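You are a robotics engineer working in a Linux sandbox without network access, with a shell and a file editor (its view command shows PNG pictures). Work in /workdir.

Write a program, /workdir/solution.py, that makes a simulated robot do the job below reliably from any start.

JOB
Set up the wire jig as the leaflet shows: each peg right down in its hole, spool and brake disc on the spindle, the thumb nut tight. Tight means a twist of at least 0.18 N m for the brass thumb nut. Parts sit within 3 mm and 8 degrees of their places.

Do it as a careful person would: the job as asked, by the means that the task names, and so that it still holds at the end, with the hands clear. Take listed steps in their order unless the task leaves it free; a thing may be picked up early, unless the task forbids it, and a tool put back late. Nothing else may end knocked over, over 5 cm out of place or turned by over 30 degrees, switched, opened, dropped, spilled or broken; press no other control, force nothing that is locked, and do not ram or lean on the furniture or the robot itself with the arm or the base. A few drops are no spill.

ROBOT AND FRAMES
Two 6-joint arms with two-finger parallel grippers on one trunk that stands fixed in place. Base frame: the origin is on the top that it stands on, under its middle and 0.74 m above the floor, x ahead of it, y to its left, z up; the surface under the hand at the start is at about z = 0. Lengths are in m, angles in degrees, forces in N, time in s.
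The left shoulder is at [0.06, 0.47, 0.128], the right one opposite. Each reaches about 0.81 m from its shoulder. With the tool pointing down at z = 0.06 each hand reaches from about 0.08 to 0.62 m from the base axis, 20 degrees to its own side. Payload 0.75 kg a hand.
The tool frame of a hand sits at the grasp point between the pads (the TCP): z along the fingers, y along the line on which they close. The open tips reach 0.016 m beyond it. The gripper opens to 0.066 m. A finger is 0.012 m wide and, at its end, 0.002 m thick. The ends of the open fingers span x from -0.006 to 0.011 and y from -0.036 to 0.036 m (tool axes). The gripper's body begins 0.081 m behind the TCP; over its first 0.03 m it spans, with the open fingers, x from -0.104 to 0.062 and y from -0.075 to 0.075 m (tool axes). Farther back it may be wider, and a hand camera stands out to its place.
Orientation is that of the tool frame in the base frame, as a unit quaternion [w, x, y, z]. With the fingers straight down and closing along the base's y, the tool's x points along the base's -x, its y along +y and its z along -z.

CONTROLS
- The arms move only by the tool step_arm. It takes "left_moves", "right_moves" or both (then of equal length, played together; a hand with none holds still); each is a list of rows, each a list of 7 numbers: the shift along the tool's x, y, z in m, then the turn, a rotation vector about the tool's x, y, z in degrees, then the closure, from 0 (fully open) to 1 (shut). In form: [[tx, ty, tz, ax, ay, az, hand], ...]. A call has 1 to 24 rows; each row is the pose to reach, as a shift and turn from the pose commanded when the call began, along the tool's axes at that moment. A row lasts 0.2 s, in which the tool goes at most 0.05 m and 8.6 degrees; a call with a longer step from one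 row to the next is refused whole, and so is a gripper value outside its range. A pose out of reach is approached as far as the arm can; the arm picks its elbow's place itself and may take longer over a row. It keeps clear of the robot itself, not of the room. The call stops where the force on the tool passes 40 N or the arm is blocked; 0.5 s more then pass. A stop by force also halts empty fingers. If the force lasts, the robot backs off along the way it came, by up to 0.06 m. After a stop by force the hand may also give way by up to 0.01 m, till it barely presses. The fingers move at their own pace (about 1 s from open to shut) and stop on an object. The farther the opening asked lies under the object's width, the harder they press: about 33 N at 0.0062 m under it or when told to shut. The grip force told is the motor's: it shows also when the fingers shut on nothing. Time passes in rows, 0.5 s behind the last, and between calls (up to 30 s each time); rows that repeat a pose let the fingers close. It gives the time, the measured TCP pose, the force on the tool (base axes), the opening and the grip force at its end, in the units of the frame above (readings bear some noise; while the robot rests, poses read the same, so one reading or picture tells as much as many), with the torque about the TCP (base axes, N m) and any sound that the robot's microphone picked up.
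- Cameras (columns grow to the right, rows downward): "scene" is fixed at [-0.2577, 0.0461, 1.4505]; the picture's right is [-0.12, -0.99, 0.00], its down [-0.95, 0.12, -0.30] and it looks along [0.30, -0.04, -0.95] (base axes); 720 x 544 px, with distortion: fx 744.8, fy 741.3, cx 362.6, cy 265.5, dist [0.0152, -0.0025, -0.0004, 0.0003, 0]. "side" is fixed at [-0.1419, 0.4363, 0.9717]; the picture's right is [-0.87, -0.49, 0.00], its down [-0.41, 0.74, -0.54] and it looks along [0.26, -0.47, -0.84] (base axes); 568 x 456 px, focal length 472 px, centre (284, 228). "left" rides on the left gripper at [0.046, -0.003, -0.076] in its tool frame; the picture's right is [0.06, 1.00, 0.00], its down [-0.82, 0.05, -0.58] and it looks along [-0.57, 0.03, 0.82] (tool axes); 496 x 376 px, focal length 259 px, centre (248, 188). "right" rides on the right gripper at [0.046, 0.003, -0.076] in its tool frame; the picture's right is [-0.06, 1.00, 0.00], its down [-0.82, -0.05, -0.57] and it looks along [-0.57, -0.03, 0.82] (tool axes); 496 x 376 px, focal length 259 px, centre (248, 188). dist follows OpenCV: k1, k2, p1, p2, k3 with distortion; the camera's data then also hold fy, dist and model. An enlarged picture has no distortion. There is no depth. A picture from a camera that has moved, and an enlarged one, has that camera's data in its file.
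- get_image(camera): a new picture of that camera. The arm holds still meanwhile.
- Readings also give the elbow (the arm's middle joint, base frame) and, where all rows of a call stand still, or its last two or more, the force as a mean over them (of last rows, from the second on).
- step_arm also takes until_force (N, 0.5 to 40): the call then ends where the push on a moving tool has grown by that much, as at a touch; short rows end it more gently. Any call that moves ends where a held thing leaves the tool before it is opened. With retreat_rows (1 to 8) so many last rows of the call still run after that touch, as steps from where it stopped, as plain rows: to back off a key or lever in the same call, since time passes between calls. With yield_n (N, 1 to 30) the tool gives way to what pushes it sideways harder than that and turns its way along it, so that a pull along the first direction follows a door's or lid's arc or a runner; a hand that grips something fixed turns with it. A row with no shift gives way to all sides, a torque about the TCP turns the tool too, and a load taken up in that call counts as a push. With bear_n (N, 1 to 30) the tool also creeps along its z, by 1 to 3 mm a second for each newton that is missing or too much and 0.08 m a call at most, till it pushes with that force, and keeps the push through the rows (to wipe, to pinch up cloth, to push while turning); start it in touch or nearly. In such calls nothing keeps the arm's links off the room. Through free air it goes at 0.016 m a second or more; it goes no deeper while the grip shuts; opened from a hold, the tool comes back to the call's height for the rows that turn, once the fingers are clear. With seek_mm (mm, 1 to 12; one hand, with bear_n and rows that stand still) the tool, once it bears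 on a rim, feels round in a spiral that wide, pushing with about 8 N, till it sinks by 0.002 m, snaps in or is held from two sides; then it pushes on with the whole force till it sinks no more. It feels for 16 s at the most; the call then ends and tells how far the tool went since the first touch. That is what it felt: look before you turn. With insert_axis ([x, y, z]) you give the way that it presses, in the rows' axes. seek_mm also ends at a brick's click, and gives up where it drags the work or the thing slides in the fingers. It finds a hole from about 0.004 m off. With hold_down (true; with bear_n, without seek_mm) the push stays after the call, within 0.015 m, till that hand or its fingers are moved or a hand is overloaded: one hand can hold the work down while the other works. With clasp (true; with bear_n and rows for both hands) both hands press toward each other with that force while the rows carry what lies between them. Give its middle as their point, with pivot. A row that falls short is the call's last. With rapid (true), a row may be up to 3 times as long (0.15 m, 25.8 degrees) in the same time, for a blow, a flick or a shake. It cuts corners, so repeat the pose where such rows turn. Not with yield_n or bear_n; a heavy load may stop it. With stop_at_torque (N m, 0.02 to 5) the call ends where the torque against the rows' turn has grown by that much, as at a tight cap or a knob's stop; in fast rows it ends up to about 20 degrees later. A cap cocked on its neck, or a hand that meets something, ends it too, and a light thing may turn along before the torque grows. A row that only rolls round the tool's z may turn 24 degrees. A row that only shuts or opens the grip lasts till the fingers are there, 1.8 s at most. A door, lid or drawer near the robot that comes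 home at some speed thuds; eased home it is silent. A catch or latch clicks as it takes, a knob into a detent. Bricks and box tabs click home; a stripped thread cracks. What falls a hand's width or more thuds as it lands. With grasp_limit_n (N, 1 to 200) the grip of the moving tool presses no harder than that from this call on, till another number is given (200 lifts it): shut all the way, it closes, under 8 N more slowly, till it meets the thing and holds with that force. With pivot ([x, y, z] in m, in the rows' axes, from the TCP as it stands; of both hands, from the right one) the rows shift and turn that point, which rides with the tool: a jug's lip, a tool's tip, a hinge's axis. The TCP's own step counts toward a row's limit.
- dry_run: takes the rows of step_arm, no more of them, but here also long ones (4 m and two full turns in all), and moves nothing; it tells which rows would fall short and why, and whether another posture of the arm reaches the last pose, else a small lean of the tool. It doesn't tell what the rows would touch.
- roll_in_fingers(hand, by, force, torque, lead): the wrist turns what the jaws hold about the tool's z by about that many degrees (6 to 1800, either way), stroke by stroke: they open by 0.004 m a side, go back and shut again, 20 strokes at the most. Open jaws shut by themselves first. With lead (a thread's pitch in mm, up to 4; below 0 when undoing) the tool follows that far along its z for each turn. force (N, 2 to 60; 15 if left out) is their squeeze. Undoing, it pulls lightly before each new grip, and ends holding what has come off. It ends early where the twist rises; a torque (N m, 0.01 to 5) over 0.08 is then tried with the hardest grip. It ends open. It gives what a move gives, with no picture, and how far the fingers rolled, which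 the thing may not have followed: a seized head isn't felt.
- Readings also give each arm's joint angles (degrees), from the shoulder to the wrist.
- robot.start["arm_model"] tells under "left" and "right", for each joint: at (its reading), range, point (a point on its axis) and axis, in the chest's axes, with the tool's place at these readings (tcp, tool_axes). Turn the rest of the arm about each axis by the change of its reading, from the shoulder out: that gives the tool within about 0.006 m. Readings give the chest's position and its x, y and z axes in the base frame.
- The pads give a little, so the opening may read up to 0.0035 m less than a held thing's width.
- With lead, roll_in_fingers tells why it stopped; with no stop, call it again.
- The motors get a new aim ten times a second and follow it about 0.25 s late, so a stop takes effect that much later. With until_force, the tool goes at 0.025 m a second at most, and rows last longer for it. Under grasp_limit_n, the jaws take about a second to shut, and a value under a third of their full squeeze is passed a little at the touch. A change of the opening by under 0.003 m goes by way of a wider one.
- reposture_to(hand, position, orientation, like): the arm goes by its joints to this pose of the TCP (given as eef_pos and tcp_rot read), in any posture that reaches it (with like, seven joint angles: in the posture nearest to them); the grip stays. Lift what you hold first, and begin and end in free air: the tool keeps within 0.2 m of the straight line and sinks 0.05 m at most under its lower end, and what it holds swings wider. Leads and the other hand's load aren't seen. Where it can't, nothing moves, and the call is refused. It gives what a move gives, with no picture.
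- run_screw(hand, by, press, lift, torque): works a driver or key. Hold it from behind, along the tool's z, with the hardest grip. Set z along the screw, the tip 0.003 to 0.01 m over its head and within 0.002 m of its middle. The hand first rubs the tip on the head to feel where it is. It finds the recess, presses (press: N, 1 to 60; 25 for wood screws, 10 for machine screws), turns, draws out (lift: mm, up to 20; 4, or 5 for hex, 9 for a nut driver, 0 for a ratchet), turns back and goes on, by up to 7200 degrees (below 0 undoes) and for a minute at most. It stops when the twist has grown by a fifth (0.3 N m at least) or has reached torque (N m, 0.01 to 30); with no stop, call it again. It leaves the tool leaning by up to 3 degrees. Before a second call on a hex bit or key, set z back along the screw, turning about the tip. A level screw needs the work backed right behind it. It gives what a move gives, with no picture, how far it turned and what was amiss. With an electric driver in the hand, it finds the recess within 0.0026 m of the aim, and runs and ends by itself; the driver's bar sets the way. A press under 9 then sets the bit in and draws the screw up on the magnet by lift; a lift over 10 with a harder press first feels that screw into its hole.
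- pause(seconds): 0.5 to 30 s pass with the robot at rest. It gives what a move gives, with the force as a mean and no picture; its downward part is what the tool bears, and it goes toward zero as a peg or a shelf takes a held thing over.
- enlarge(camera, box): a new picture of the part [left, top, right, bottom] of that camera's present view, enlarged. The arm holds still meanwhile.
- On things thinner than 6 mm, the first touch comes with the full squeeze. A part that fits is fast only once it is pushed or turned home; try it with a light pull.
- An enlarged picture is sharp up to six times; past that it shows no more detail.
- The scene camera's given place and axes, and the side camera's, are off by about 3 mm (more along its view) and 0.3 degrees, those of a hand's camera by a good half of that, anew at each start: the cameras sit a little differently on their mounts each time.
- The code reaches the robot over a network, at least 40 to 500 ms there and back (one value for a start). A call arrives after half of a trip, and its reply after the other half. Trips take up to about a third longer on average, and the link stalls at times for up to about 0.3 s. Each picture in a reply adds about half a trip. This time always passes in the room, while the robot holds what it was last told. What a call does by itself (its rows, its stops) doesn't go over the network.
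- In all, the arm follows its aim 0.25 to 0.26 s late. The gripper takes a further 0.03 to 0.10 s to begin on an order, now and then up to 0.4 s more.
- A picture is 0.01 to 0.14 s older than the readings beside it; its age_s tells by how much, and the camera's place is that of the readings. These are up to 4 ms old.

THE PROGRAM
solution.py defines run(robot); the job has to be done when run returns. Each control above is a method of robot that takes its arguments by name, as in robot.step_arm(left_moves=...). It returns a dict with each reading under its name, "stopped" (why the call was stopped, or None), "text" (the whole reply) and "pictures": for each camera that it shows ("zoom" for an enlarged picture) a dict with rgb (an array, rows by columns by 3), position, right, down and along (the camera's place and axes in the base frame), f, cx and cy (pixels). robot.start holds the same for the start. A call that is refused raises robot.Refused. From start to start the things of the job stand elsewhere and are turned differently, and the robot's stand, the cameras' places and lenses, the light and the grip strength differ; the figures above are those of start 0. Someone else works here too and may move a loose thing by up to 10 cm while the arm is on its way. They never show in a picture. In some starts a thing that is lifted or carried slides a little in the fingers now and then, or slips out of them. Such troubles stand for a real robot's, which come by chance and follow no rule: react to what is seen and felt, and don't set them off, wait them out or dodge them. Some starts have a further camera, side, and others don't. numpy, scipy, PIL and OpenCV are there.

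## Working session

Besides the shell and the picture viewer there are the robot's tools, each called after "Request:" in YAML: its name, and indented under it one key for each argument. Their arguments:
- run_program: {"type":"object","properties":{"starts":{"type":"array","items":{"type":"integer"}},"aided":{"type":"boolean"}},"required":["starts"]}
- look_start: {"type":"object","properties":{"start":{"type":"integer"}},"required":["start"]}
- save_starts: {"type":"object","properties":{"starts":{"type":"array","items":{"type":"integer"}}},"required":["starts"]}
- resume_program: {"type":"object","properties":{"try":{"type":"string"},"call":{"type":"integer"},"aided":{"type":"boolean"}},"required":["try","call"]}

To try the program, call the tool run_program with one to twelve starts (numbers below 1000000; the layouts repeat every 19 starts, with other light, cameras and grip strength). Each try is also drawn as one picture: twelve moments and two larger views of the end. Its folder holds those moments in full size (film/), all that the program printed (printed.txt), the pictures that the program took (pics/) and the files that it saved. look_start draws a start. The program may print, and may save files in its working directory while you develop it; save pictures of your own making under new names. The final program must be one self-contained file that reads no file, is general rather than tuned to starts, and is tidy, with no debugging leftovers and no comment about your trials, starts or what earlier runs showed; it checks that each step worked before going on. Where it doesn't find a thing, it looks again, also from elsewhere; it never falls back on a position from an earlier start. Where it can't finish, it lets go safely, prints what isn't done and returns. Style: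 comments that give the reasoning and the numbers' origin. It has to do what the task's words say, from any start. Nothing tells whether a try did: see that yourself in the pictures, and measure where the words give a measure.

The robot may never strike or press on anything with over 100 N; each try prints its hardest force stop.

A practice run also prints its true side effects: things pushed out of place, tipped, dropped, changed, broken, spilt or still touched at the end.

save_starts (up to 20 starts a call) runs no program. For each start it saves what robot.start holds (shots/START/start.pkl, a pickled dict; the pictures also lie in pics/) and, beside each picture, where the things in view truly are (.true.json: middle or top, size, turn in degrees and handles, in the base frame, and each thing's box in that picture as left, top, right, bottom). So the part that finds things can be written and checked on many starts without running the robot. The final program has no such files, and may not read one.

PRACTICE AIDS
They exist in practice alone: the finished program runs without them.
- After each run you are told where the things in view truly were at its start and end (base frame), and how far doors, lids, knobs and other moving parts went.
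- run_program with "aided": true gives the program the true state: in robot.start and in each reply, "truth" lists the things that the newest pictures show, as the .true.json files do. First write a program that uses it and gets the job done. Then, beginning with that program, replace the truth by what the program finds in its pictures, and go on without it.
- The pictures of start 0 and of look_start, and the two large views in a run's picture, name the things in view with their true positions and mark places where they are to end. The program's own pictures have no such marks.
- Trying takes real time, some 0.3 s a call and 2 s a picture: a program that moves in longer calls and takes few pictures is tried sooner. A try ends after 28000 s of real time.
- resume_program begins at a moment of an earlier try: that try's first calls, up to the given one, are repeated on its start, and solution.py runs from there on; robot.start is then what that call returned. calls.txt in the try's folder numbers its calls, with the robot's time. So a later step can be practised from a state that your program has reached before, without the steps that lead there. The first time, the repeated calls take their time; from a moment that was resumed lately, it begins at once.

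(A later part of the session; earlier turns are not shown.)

View /tmp/m0.png

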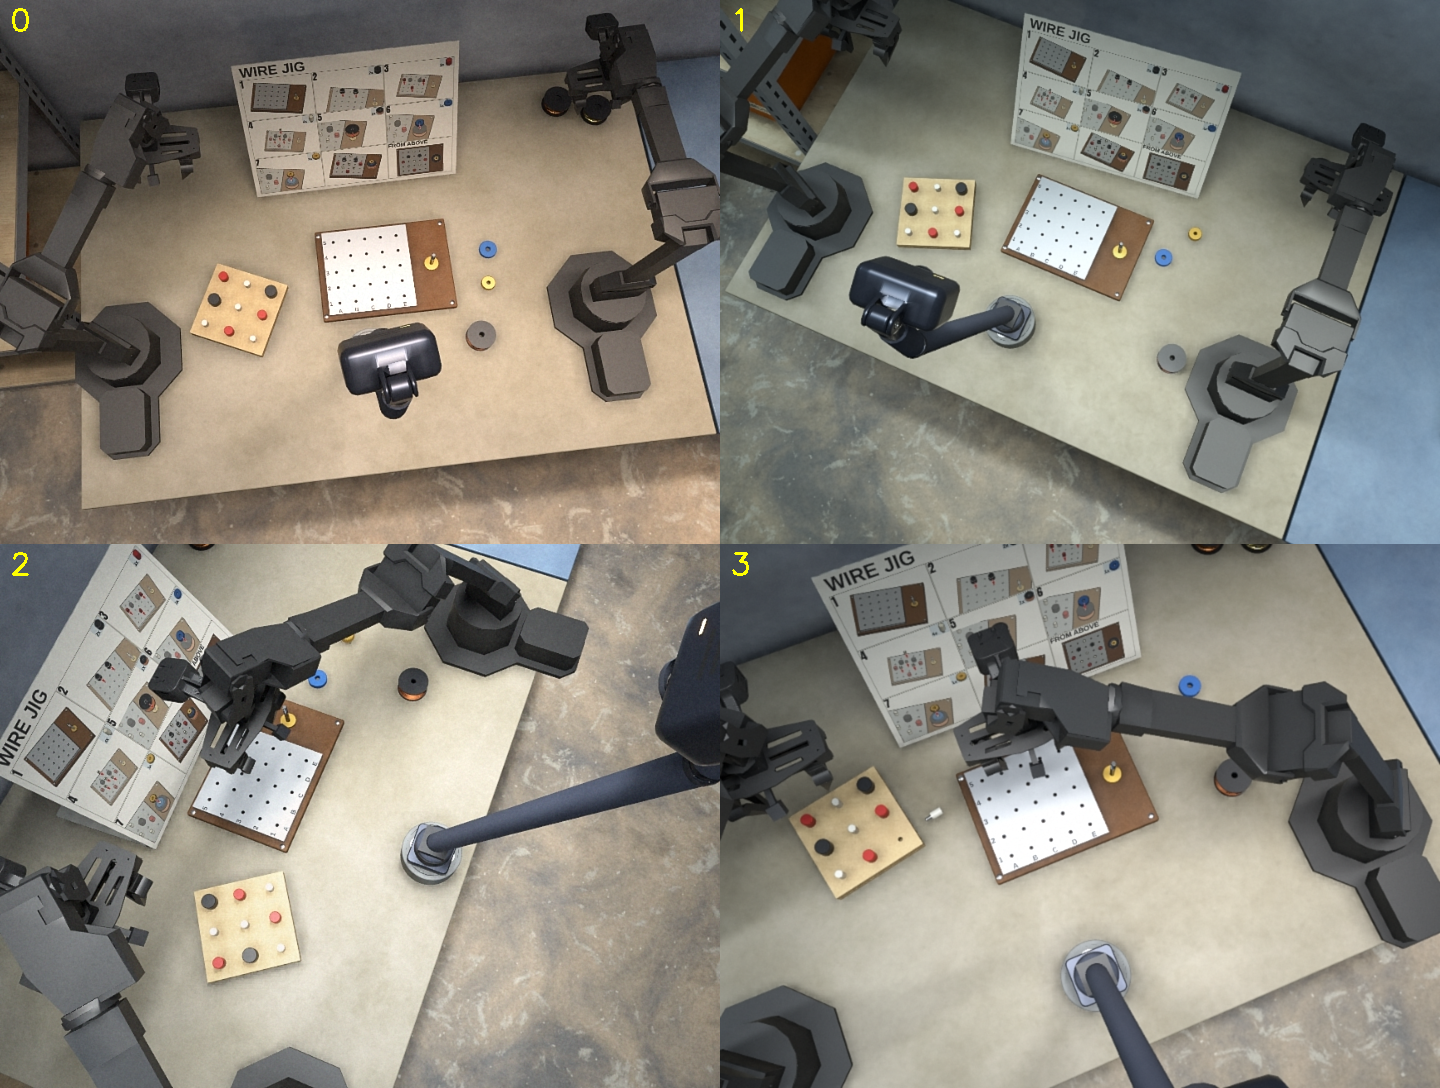

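View /tmp/m1.png

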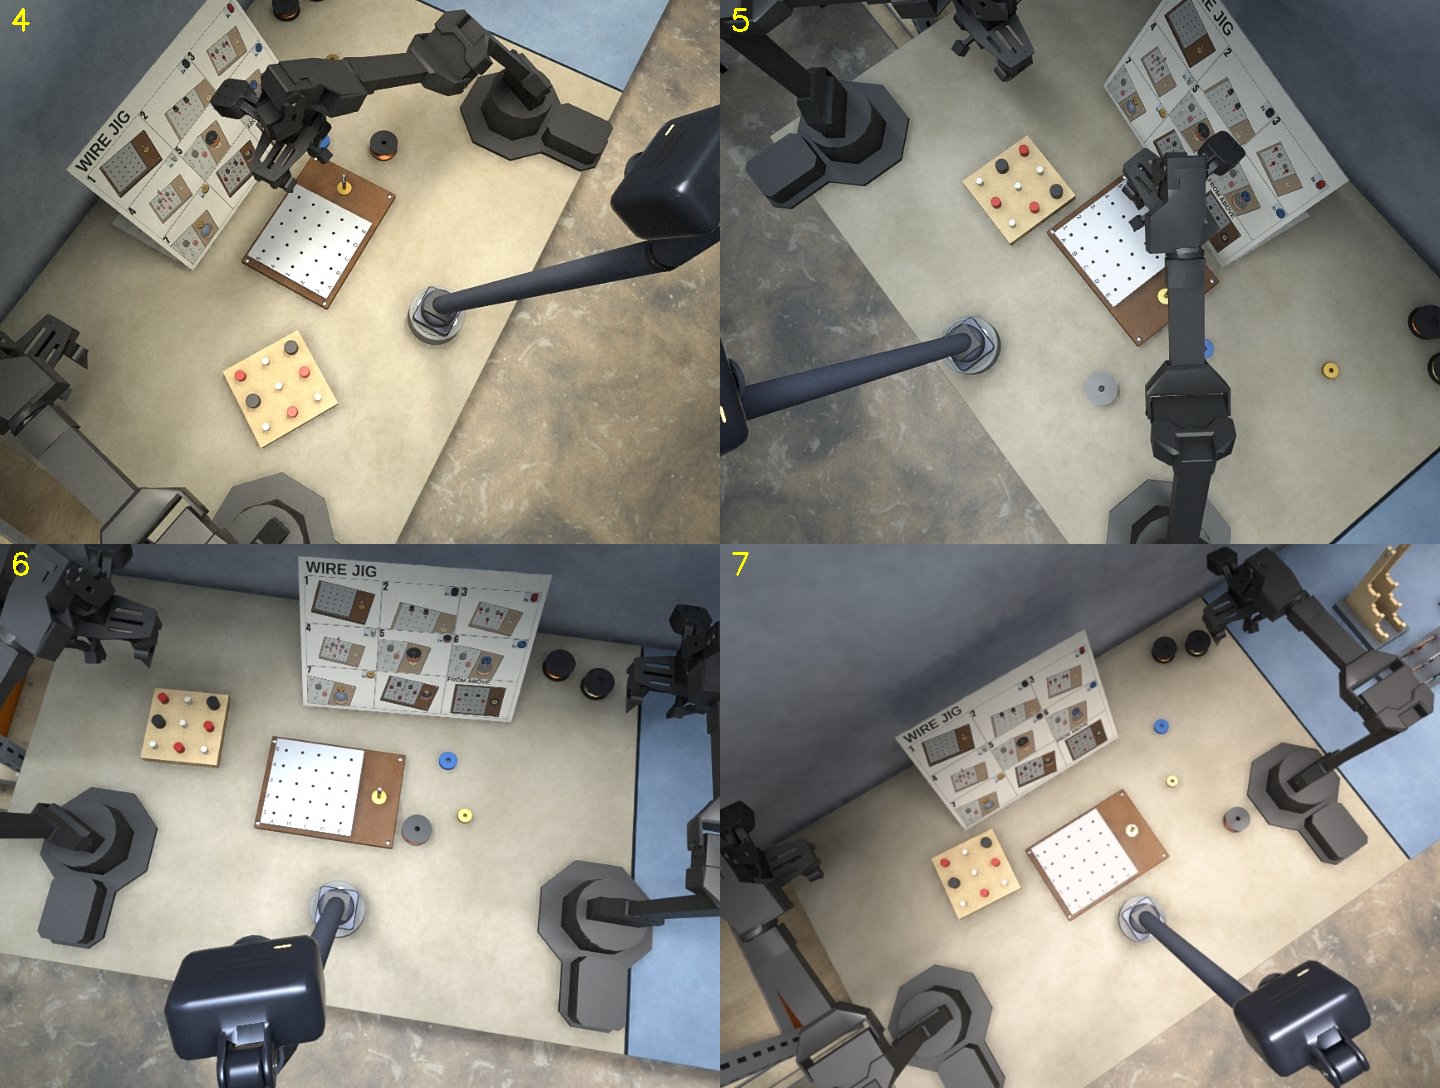

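View /tmp/m2.png

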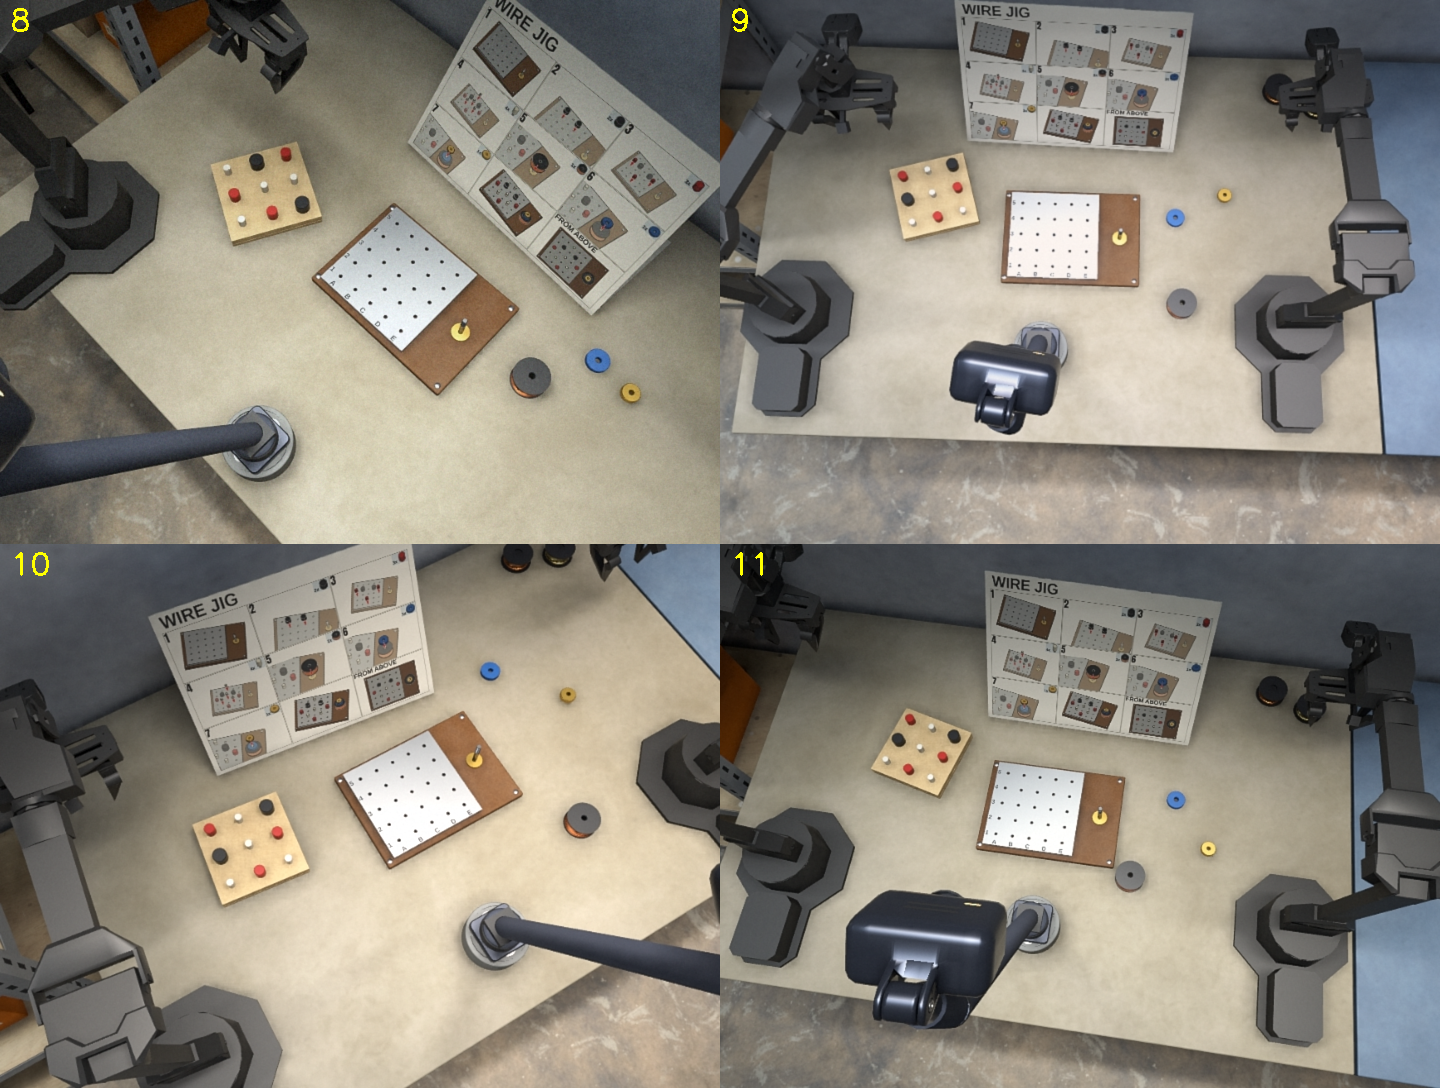

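View /tmp/m3.png

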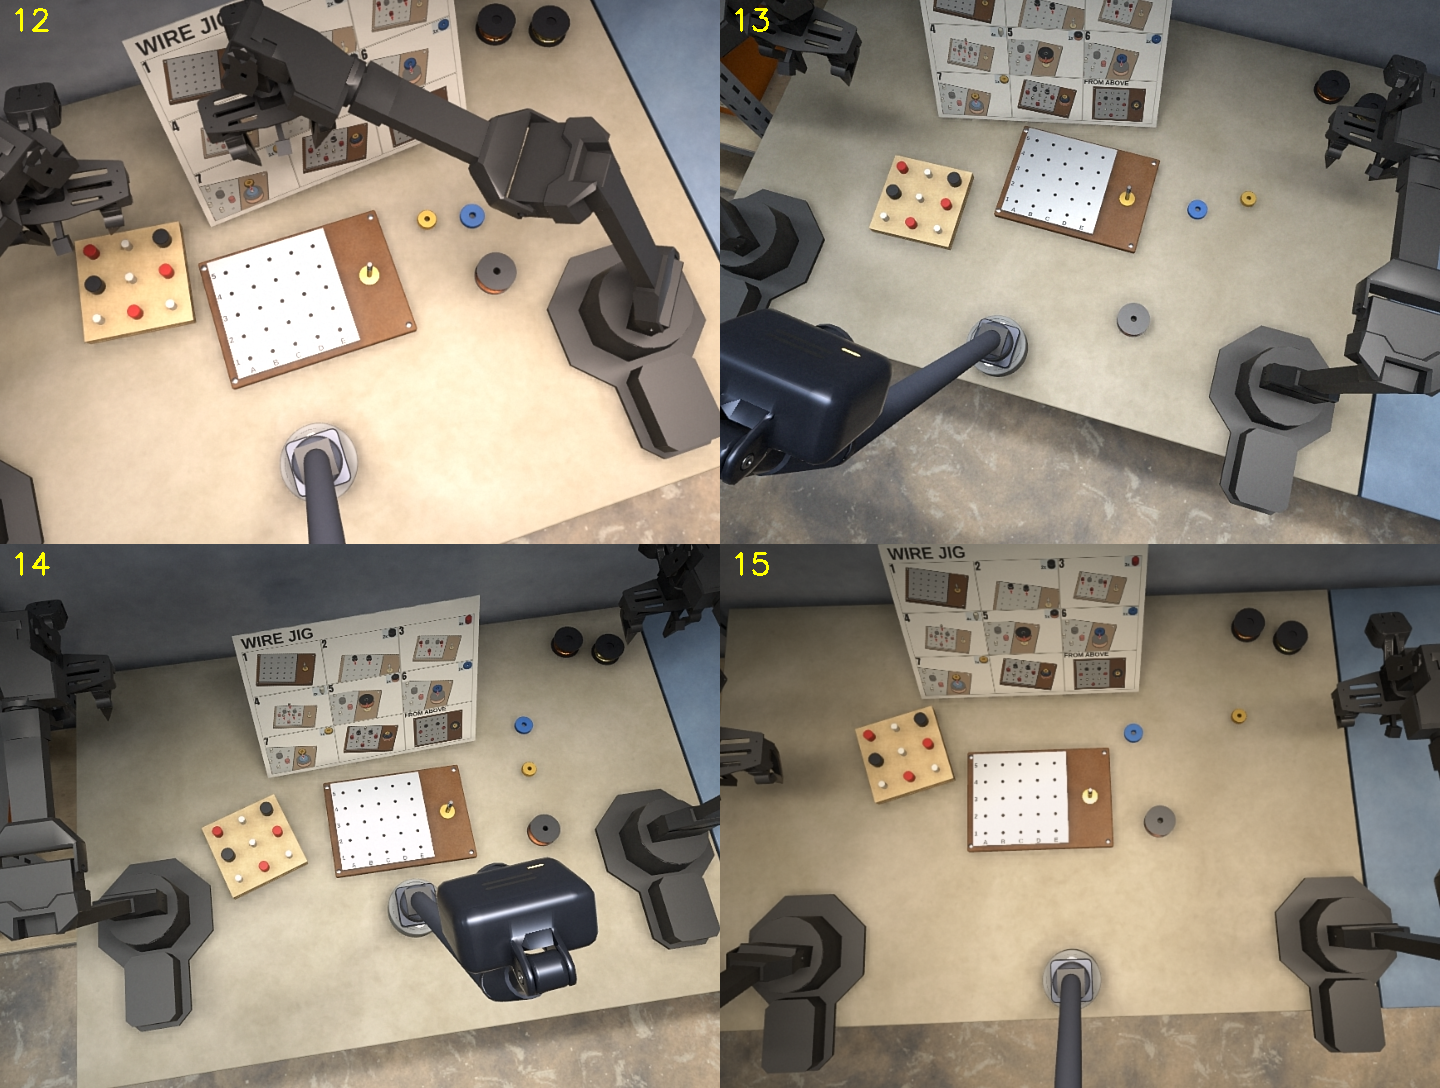

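View /tmp/m4.png

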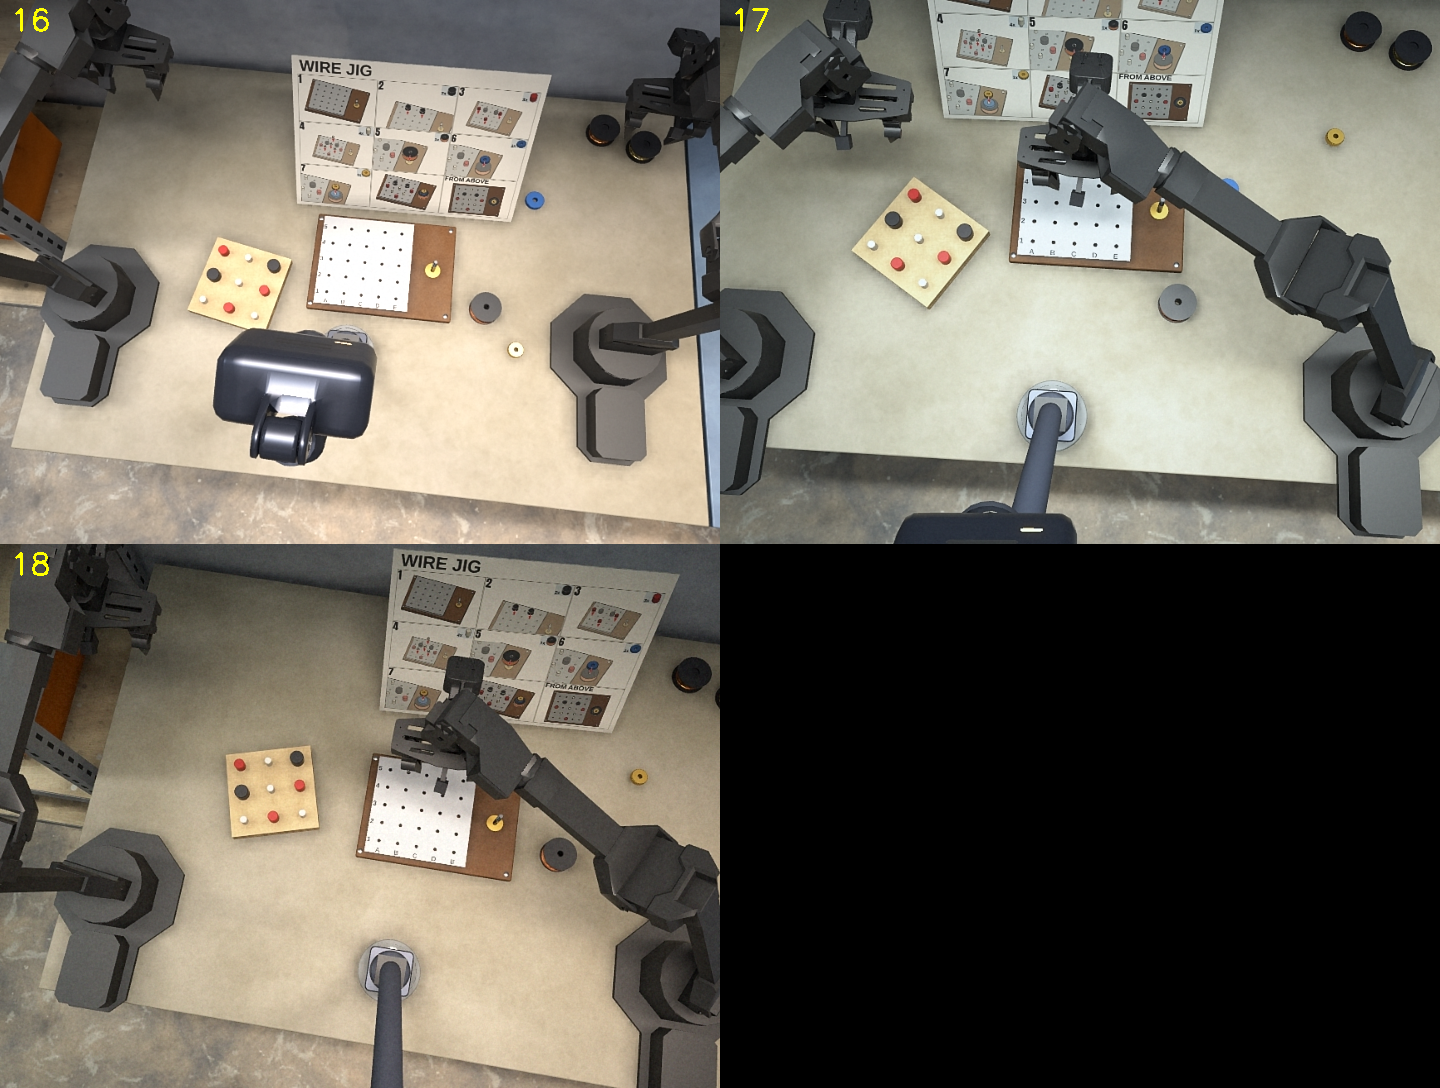

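```bash
cd /workdir; python3 -c "
import json,glob
for i in range(19):
    T={}
    for f in sorted(glob.glob(f'shots/{i}/pics/*.true.json')):
        for t in json.load(open(f))['things']:
            T[(t['name'],tuple(t['centre']))]=t
    out=[]
    n=0
    for (nm,c),t in T.items():
        if 'peg' in nm and 'block' not in nm:
            n+=1
            if t['tilt']==0 and c[2]>0.02: continue
        if nm in('brass wire spool','copper wire spool'): continue
        out.append(f\"{nm.replace('brass ','').replace('wire ','')} {c[0]:.3f},{c[1]:.3f},{c[2]:.3f} y{t['yaw']:.0f}\"+(f\" t{t['tilt']}\" if t['tilt'] else ''))
    print(i,n,' | '.join(out))
"
```

```text
0 9 jig spool 0.017,-0.218,0.013 y-88 | brake disc 0.195,-0.263,0.005 y74 | thumb nut 0.122,-0.251,0.007 y94 | peg block 0.124,0.248,0.011 y-115 | leaflet 0.463,-0.013,0.133 y-89
1 9 jig spool 0.061,-0.322,0.013 y29 | brake disc 0.253,-0.230,0.005 y168 | thumb nut 0.326,-0.271,0.007 y61 | peg block 0.152,0.241,0.011 y-69
2 9 jig spool 0.138,-0.297,0.013 y58 | brake disc 0.311,-0.248,0.005 y-176 | thumb nut 0.294,-0.355,0.007 y155 | leaflet 0.550,-0.045,0.133 y-87 | peg block 0.240,0.222,0.011 y-55
3 9 small white peg 0.322,0.139,0.006 y11 t90 | jig spool 0.198,-0.316,0.013 y34 | brake disc 0.368,-0.321,0.005 y31 | thumb nut 0.208,-0.432,0.007 y-78 | peg block 0.339,0.256,0.011 y-78 | leaflet 0.543,-0.059,0.133 y-90
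4 9 jig spool 0.254,-0.267,0.013 y-134 | brake disc 0.373,-0.217,0.005 y152 | thumb nut 0.451,-0.396,0.007 y-131 | leaflet 0.534,-0.067,0.133 y-91 | peg block 0.178,0.249,0.011 y-121
5 9 jig spool 0.134,-0.200,0.013 y-9 | brake disc 0.319,-0.256,0.005 y-96 | thumb nut 0.468,-0.422,0.007 y8 | leaflet 0.564,0.030,0.133 y-97 | peg block 0.240,0.180,0.011 y-91
6 9 jig spool 0.172,-0.123,0.013 y13 | brake disc 0.323,-0.167,0.005 y-175 | thumb nut 0.215,-0.211,0.007 y-152 | peg block 0.311,0.357,0.011 y-87 | leaflet 0.506,-0.066,0.133 y-86
7 9 jig spool 0.067,-0.308,0.013 y-156 | brake disc 0.350,-0.297,0.005 y87 | thumb nut 0.222,-0.239,0.007 y116 | peg block 0.282,0.252,0.011 y-96 | stepped side panel 0.305,-0.873,0.106 y-90
8 9 jig spool 0.345,-0.213,0.013 y-112 | brake disc 0.439,-0.269,0.005 y-95 | thumb nut 0.431,-0.332,0.007 y69 | peg block 0.285,0.299,0.011 y-118 | black earring card 0.321,-0.843,0.039 y-90 t2
9 9 jig spool 0.098,-0.264,0.013 y-166 | brake disc 0.275,-0.254,0.005 y49 | thumb nut 0.324,-0.351,0.007 y131 | peg block 0.301,0.226,0.011 y-74
10 9 jig spool 0.091,-0.240,0.013 y116 | brake disc 0.418,-0.274,0.005 y119 | thumb nut 0.303,-0.366,0.007 y162 | peg block 0.326,0.267,0.011 y-96
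11 9 jig spool 0.117,-0.165,0.013 y-97 | brake disc 0.288,-0.238,0.005 y-57 | thumb nut 0.194,-0.308,0.007 y-162 | peg block 0.316,0.282,0.011 y-104
12 9 jig spool 0.173,-0.315,0.013 y-64 | brake disc 0.268,-0.317,0.005 y180 | thumb nut 0.281,-0.251,0.007 y-94 | leaflet 0.487,-0.147,0.133 y-84 | peg block 0.321,0.176,0.011 y-96
13 9 jig spool 0.109,-0.211,0.013 y26 | brake disc 0.344,-0.273,0.005 y-96 | thumb nut 0.389,-0.358,0.007 y58 | peg block 0.218,0.219,0.011 y-88 | leaflet 0.535,0.068,0.133 y-77
14 9 jig spool 0.112,-0.267,0.013 y-90 | brake disc 0.337,-0.284,0.005 y-75 | thumb nut 0.240,-0.270,0.007 y-70 | peg block 0.163,0.278,0.011 y-71 | stepped side panel 0.305,-0.873,0.106 y-90
15 9 jig spool 0.274,-0.169,0.013 y-24 | brake disc 0.449,-0.131,0.005 y-94 | thumb nut 0.474,-0.333,0.007 y38 | peg block 0.419,0.302,0.011 y-74 | panel block 0.455,-0.850,0.009 y-90
16 9 jig spool 0.113,-0.245,0.013 y-93 | brake disc 0.344,-0.333,0.005 y61 | thumb nut 0.042,-0.303,0.007 y-139 | peg block 0.110,0.211,0.011 y-102 | leaflet 0.388,-0.078,0.133 y-89
17 9 jig spool 0.180,-0.176,0.013 y-124 | brake disc 0.370,-0.250,0.005 y-64 | thumb nut 0.469,-0.420,0.007 y-149 | peg block 0.253,0.222,0.011 y-123 | leaflet 0.567,0.003,0.133 y-89
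18 9 jig spool 0.238,-0.257,0.013 y119 | brake disc 0.319,-0.300,0.005 y139 | thumb nut 0.401,-0.385,0.007 y77 | leaflet 0.562,-0.118,0.133 y-87 | peg block 0.270,0.247,0.011 y-74
```

```bash
cd /workdir; cat > solution.py <<'EOF'
import numpy as np, time, cv2
def run(robot):
    print([a for a in dir(robot) if not a.startswith('__')])
    print(robot.start.get('truth'))
    t=time.time()
    r=robot.enlarge(camera='scene', box=[225,35,465,200]); print(time.time()-t, r['text'], {k:{a:(b.shape if a=='rgb' else b) for a,b in v.items()} for k,v in r['pictures'].items()}, list(r))
    r=robot.enlarge(camera='scene', box=[370,115,470,190])
    r=robot.enlarge(camera='scene', box=[300,210,470,330])
    r=robot.enlarge(camera='scene', box=[180,255,300,360])
    r=robot.enlarge(camera='scene', box=[440,230,540,360])
    t=time.time()
    r=robot.step_arm(left_moves=[[0,0,0.01,0,0,0,0]]); print(time.time()-t, r['text'], list(r['pictures']), list(r))
    r=robot.dry_run(left_moves=[[0,0,0.1,0,0,0,0],[0,-0.8,0.1,0,0,0,0]]); print(r['text'], list(r))
    r=robot.pause(seconds=1); print(r['text'], list(r))
    r=robot.get_image(camera='left'); print(r['text'], list(r))
    r=robot.enlarge(camera='left', box=[150,80,350,200]);print({k:{a:(b.shape if a=='rgb' else b) for a,b in v.items()} for k,v in r['pictures'].items()})
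EOF
```

```text
(no output)
```

Request:
run_program:
  starts: [0]
  aided: true

```text
start 0: the program ran to its end; ended at 5 s after 10 calls; force stops 0; side effects: none; picture: runs/002_start0/film.png
truly, at the start (base frame, m): large black peg middle [0.145, 0.293, 0.025], turned -115.0 degrees; large black peg middle [0.149, 0.181, 0.025], turned -115.0 degrees; medium red peg middle [0.078, 0.268, 0.025], turned -115.0 degrees; medium red peg middle [0.19, 0.272, 0.025], turned -115.0 degrees; medium red peg middle [0.103, 0.202, 0.025], turned -115.0 degrees; small white peg middle [0.099, 0.314, 0.025], turned -115.0 degrees; small white peg middle [0.169, 0.227, 0.025], turned -115.0 degrees; small white peg middle [0.058, 0.223, 0.025], turned -115.0 degrees; small white peg middle [0.124, 0.248, 0.025], turned -115.0 degrees; jig wire spool middle [0.017, -0.218, 0.013], turned -88.0 degrees; brake disc middle [0.195, -0.263, 0.005], turned 74.0 degrees; brass thumb nut middle [0.122, -0.251, 0.007], turned 94.0 degrees; brass wire spool middle [0.48, -0.545, 0.013], turned -90.0 degrees; copper wire spool middle [0.51, -0.465, 0.013], turned -90.0 degrees; peg block middle [0.124, 0.248, 0.011], turned -115.0 degrees; leaflet middle [0.463, -0.013, 0.133], turned -89.0 degrees
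truly, at the end (base frame, m): large black peg middle [0.145, 0.293, 0.025], turned -115.0 degrees; large black peg middle [0.149, 0.181, 0.025], turned -115.0 degrees; medium red peg middle [0.078, 0.268, 0.025], turned -115.0 degrees; medium red peg middle [0.19, 0.272, 0.025], turned -115.0 degrees; medium red peg middle [0.103, 0.202, 0.025], turned -115.0 degrees; small white peg middle [0.099, 0.314, 0.025], turned -115.0 degrees; small white peg middle [0.169, 0.227, 0.025], turned -115.0 degrees; small white peg middle [0.058, 0.223, 0.025], turned -115.0 degrees; small white peg middle [0.124, 0.248, 0.025], turned -115.0 degrees; jig wire spool middle [0.017, -0.218, 0.013], turned -88.0 degrees; brake disc middle [0.195, -0.263, 0.005], turned 74.0 degrees; brass thumb nut middle [0.122, -0.251, 0.007], turned 94.0 degrees; brass wire spool middle [0.48, -0.545, 0.013], turned -90.0 degrees; copper wire spool middle [0.51, -0.465, 0.013], turned -90.0 degrees; peg block middle [0.124, 0.248, 0.011], turned -115.0 degrees; leaflet middle [0.463, -0.013, 0.133], turned -89.0 degrees
.06, 0.04]
right_grip_width: 0.0659
right_finger_force: 0.1
right_joint angles: [0.1, -3.7, 0.0, 99.3, 0.0, 85.5, 0.3]
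right_elbow: [0.1003, -0.47, 0.431]
left joints allow a turn about the tool's z of: [210.0, -140.0]
chest position: [-0.0, -0.0, 0.128]
chest axes: [[1.0, 0.0, 0.0], [0.0, 1.0, 0.0], [0.0, 0.0, 1.0]] [] ['stopped', 'text', 'time', 'left_eef_pos', 'left_tcp_rot', 'left_contact_force', 'left_ft_torque', 'left_grip_width', 'left_finger_force', 'left_joint angles', 'left_elbow', 'right_eef_pos', 'right_tcp_rot', 'right_contact_force', 'right_ft_torque', 'right_grip_width', 'right_finger_force', 'right_joint angles', 'right_elbow', "left joints allow a turn about the tool's z of", 'chest position', 'chest axes', 'truth', 'pictures']
left hand would fall short: row 2 (row 2: the arm is stretched; short by 0.479 m and 0.0 degrees; no clear posture reaches the last pose from here) ['stopped', 'text', 'left hand would fall short', 'truth', 'pictures']
time: 4.0
left_eef_pos: [0.2808, 0.3107, 0.3236]
left_tcp_rot: [-0.007, 0.001, 1.0, 0.005]
left_contact_force: [6.2, -3.3, 5.3]
left_mean force: [6.22, -3.08, 5.3]
left_ft_torque: [0.0, 0.07, -0.08]
left_grip_width: 0.0659
left_finger_force: 0.0
left_joint angles: [35.8, -13.2, 0.0, 85.8, 0.0, 108.4, 35.7]
left_elbow: [0.051, 0.4759, 0.434]
right_eef_pos: [0.3948, -0.4697, 0.2025]
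right_tcp_rot: [-0.009, 0.003, 1.0, -0.001]
right_contact_force: [1.0, 0.1, -0.3]
right_mean force: [0.59, -0.16, -0.23]
right_ft_torque: [0.06, -0.1, 0.02]
right_grip_width: 0.0659
right_finger_force: 0.2
right_joint angles: [0.1, -3.7, 0.0, 99.3, 0.0, 85.5, 0.3]
right_elbow: [0.1003, -0.47, 0.431]
chest position: [-0.0, -0.0, 0.128]
chest axes: [[1.0, 0.0, 0.0], [0.0, 1.0, 0.0], [0.0, 0.0, 1.0]] ['stopped', 'text', 'time', 'left_eef_pos', 'left_tcp_rot', 'left_contact_force', 'left_mean force', 'left_ft_torque', 'left_grip_width', 'left_finger_force', 'left_joint angles', 'left_elbow', 'right_eef_pos', 'right_tcp_rot', 'right_contact_force', 'right_mean force', 'right_ft_torque', 'right_grip_width', 'right_finger_force', 'right_joint angles', 'right_elbow', 'chest position', 'chest axes', 'truth', 'pictures']
taken ['stopped', 'text', 'taken', 'truth', 'pictures']
{'zoom': {'position': array([0.2354, 0.3064, 0.3993]), 'right': array([-0.0588,  0.9982,  0.0109]), 'down': array([0.8255, 0.0425, 0.5628]), 'along': array([ 0.5613,  0.0422, -0.8264]), 'f': 642.4, 'cx': 243.0, 'cy': 307.0, 'age_s': 0.044, 'rgb': (376, 496, 3)}}
```

```bash
cd /workdir; ls -R runs/002_start0; head -c 5000 runs/002_start0/printed.txt | cut -c1-700; cat runs/002_start0/calls.txt
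```

```text
runs/002_start0:
calls.txt
film
film.png
pics
printed.txt
solution.py

runs/002_start0/film:
00_0s.png
01_0s.png
02_0s.png
03_0s.png
04_0s.png
05_0s.png
06_5s.png
07_5s.png
08_5s.png
09_5s.png
10_5s.png
11_5s.png

runs/002_start0/pics:
000_left.json
000_left.png
000_right.json
000_right.png
000_scene.json
000_scene.png
000_side.json
000_side.png
001_zoom.json
001_zoom.png
002_zoom.json
002_zoom.png
003_zoom.json
003_zoom.png
004_zoom.json
004_zoom.png
005_zoom.json
005_zoom.png
009_left.json
009_left.png
010_zoom.json
010_zoom.png
['Refused', '_answer', '_n', 'start']
[{'name': 'large black peg', 'centre': [0.145, 0.293, 0.025], 'size': [0.024, 0.024, 0.029], 'yaw': -115.0, 'tilt': 0, 'foot_top_z': [0.01, 0.039]}, {'name': 'large black peg', 'centre': [0.149, 0.181, 0.025], 'size': [0.024, 0.024, 0.029], 'yaw': -115.0, 'tilt': 0, 'foot_top_z': [0.01, 0.039]}, {'name': 'medium red peg', 'centre': [0.078, 0.268, 0.025], 'size': [0.018, 0.018, 0.029], 'yaw': -115.0, 'tilt': 0, 'foot_top_z': [0.01, 0.039]}, {'name': 'medium red peg', 'centre': [0.19, 0.272, 0.025], 'size': [0.018, 0.018, 0.029], 'yaw': -115.0, 'tilt': 0, 'foot_top_z': [0.01, 0.039]}, {'name': 'medium red peg', 'centre': [0.103, 0.202, 0.025], 'size': [0.018, 0.018, 0.029], 'yaw': -115.0, 'til
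1.4259936809539795 3.00 times; it has an f, cx and cy of its own {'zoom': {'position': array([-0.2577,  0.0461,  1.4505]), 'right': array([-0.1224, -0.9925,  0.    ]), 'down': array([-0.9462,  0.1167, -0.3017]), 'along': array([ 0.2994, -0.0369, -0.9534]), 'f': 2235.5, 'cx': 412.8, 'cy': 718.7, 'age_s': 0.093, 'rgb': (546, 720, 3)}} ['stopped', 'text', '3.00 times; it has an f, cx and cy of its own', 'truth', 'pictures']
0.544715166091919 time: 2.2
left_eef_pos: [0.2809, 0.3107, 0.3238]
left_tcp_rot: [-0.007, 0.0, 1.0, 0.005]
left_contact_force: [6.2, -3.7, 5.8]
left_ft_torque: [0.01, 0.07, -0.07]
left_grip_width: 0.0659
left_finger_force: 0.1
left_joint angles: [35.8, -13.2, 0.0, 85.7, 0.0, 108.5, 35.7]
left_elbow: [0.0519, 0.476, 0.434]
right_eef_pos: [0.3949, -0.4697, 0.2025]
right_tcp_rot: [-0.009, 0.003, 1.0, 0.0]
right_contact_force: [0.6, -0.1, -0.4]
right_ft_torque: [0.12, -0.06, 0.04]
right_grip_width: 0.0659
right_finger_force: 0.1
right_joint angles: [0.1, -3.7, 0.0, 99.3, 0.0, 85.5, 0.3]
right_elbow: [0.1003, -0.47, 0.431]
left joints allow a turn about the tool's z of: [210.0, -140.0]
chest position: [-0.0, -0.0, 0.128]
chest axes: [[1.0, 0.0, 0.0], [0.0, 1.0, 0.0], [0.0, 0.0, 1.0]] [] ['stopped', 'text', 'time', 'left_eef_pos', 'left_tcp_rot', 'left_contact_force', 'left_ft_torque', 'left_grip_width', 'left_finger_force', 'left_joint angles', 'left_elbow', 'right_eef_pos', 'right_tcp_rot', 'right_contact_force', 'right_ft_torque', 'right_grip_width', 'right_finger_force', 'right_joint angles', 'right_elbow', "left joints allow a turn about the tool's z of", 'chest position', 'chest axes', 'truth', 'pictures']
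left hand would fall short: row 2 (row 2: the arm is stretched; short by 0.479 m and 0.0 degrees; no clear posture reaches the last pose from here) ['stopped', 'text', 'left hand would fall short', 'truth', 'pictures']
time: 4.0
left_eef_pos: [0.2808, 0.3107, 0.3236]
left_tcp_rot: [-0.007, 0.001, 1.0, 0.005]
left_contact_force: [6.2, -3.3, 5.3]
left_mean force: [6.22, -3.08, 5.3]
left_ft_torque: [0.0, 0.07, -0.08]
left_grip_width: 0.0659
left_finger_force: 0.0
left_joint angles: [35.8, -13.2, 0.0, 85.8, 0.0, 108.4, 35.7]
left_elbow: [0.051, 0.4759, 0.434]
right_eef_pos: [0.3948, -0.4697, 0.2025]
right_tcp_rot: [-0.009, 0.003, 1.0, -0.001]
right_contact_force: [1.0, 0.1, -0.3]
right_mean force: [0.59, -0.16, -0.23]
right_ft_torque: [0.06, -0.1, 0.02]
right_grip_width: 0.0659
right_finger_force: 0.2
right_joint angles: [0.1, -3.7, 0.0, 99.3, 0.0, 85.5, 0.3]
right_elbow: [0.1003, -0.47, 0.431]
chest position: [-0.0, -0.0, 0.128]
chest axes: [[1.0, 0.0, 0.0], [0.0, 1.0, 0.
1 0.1 s enlarge
2 0.4 s enlarge
3 0.7 s enlarge
4 0.9 s enlarge
5 1.2 s enlarge
6 2.2 s step_arm
7 2.4 s dry_run
8 4.0 s pause
9 4.2 s get_image
10 4.5 s enlarge
```

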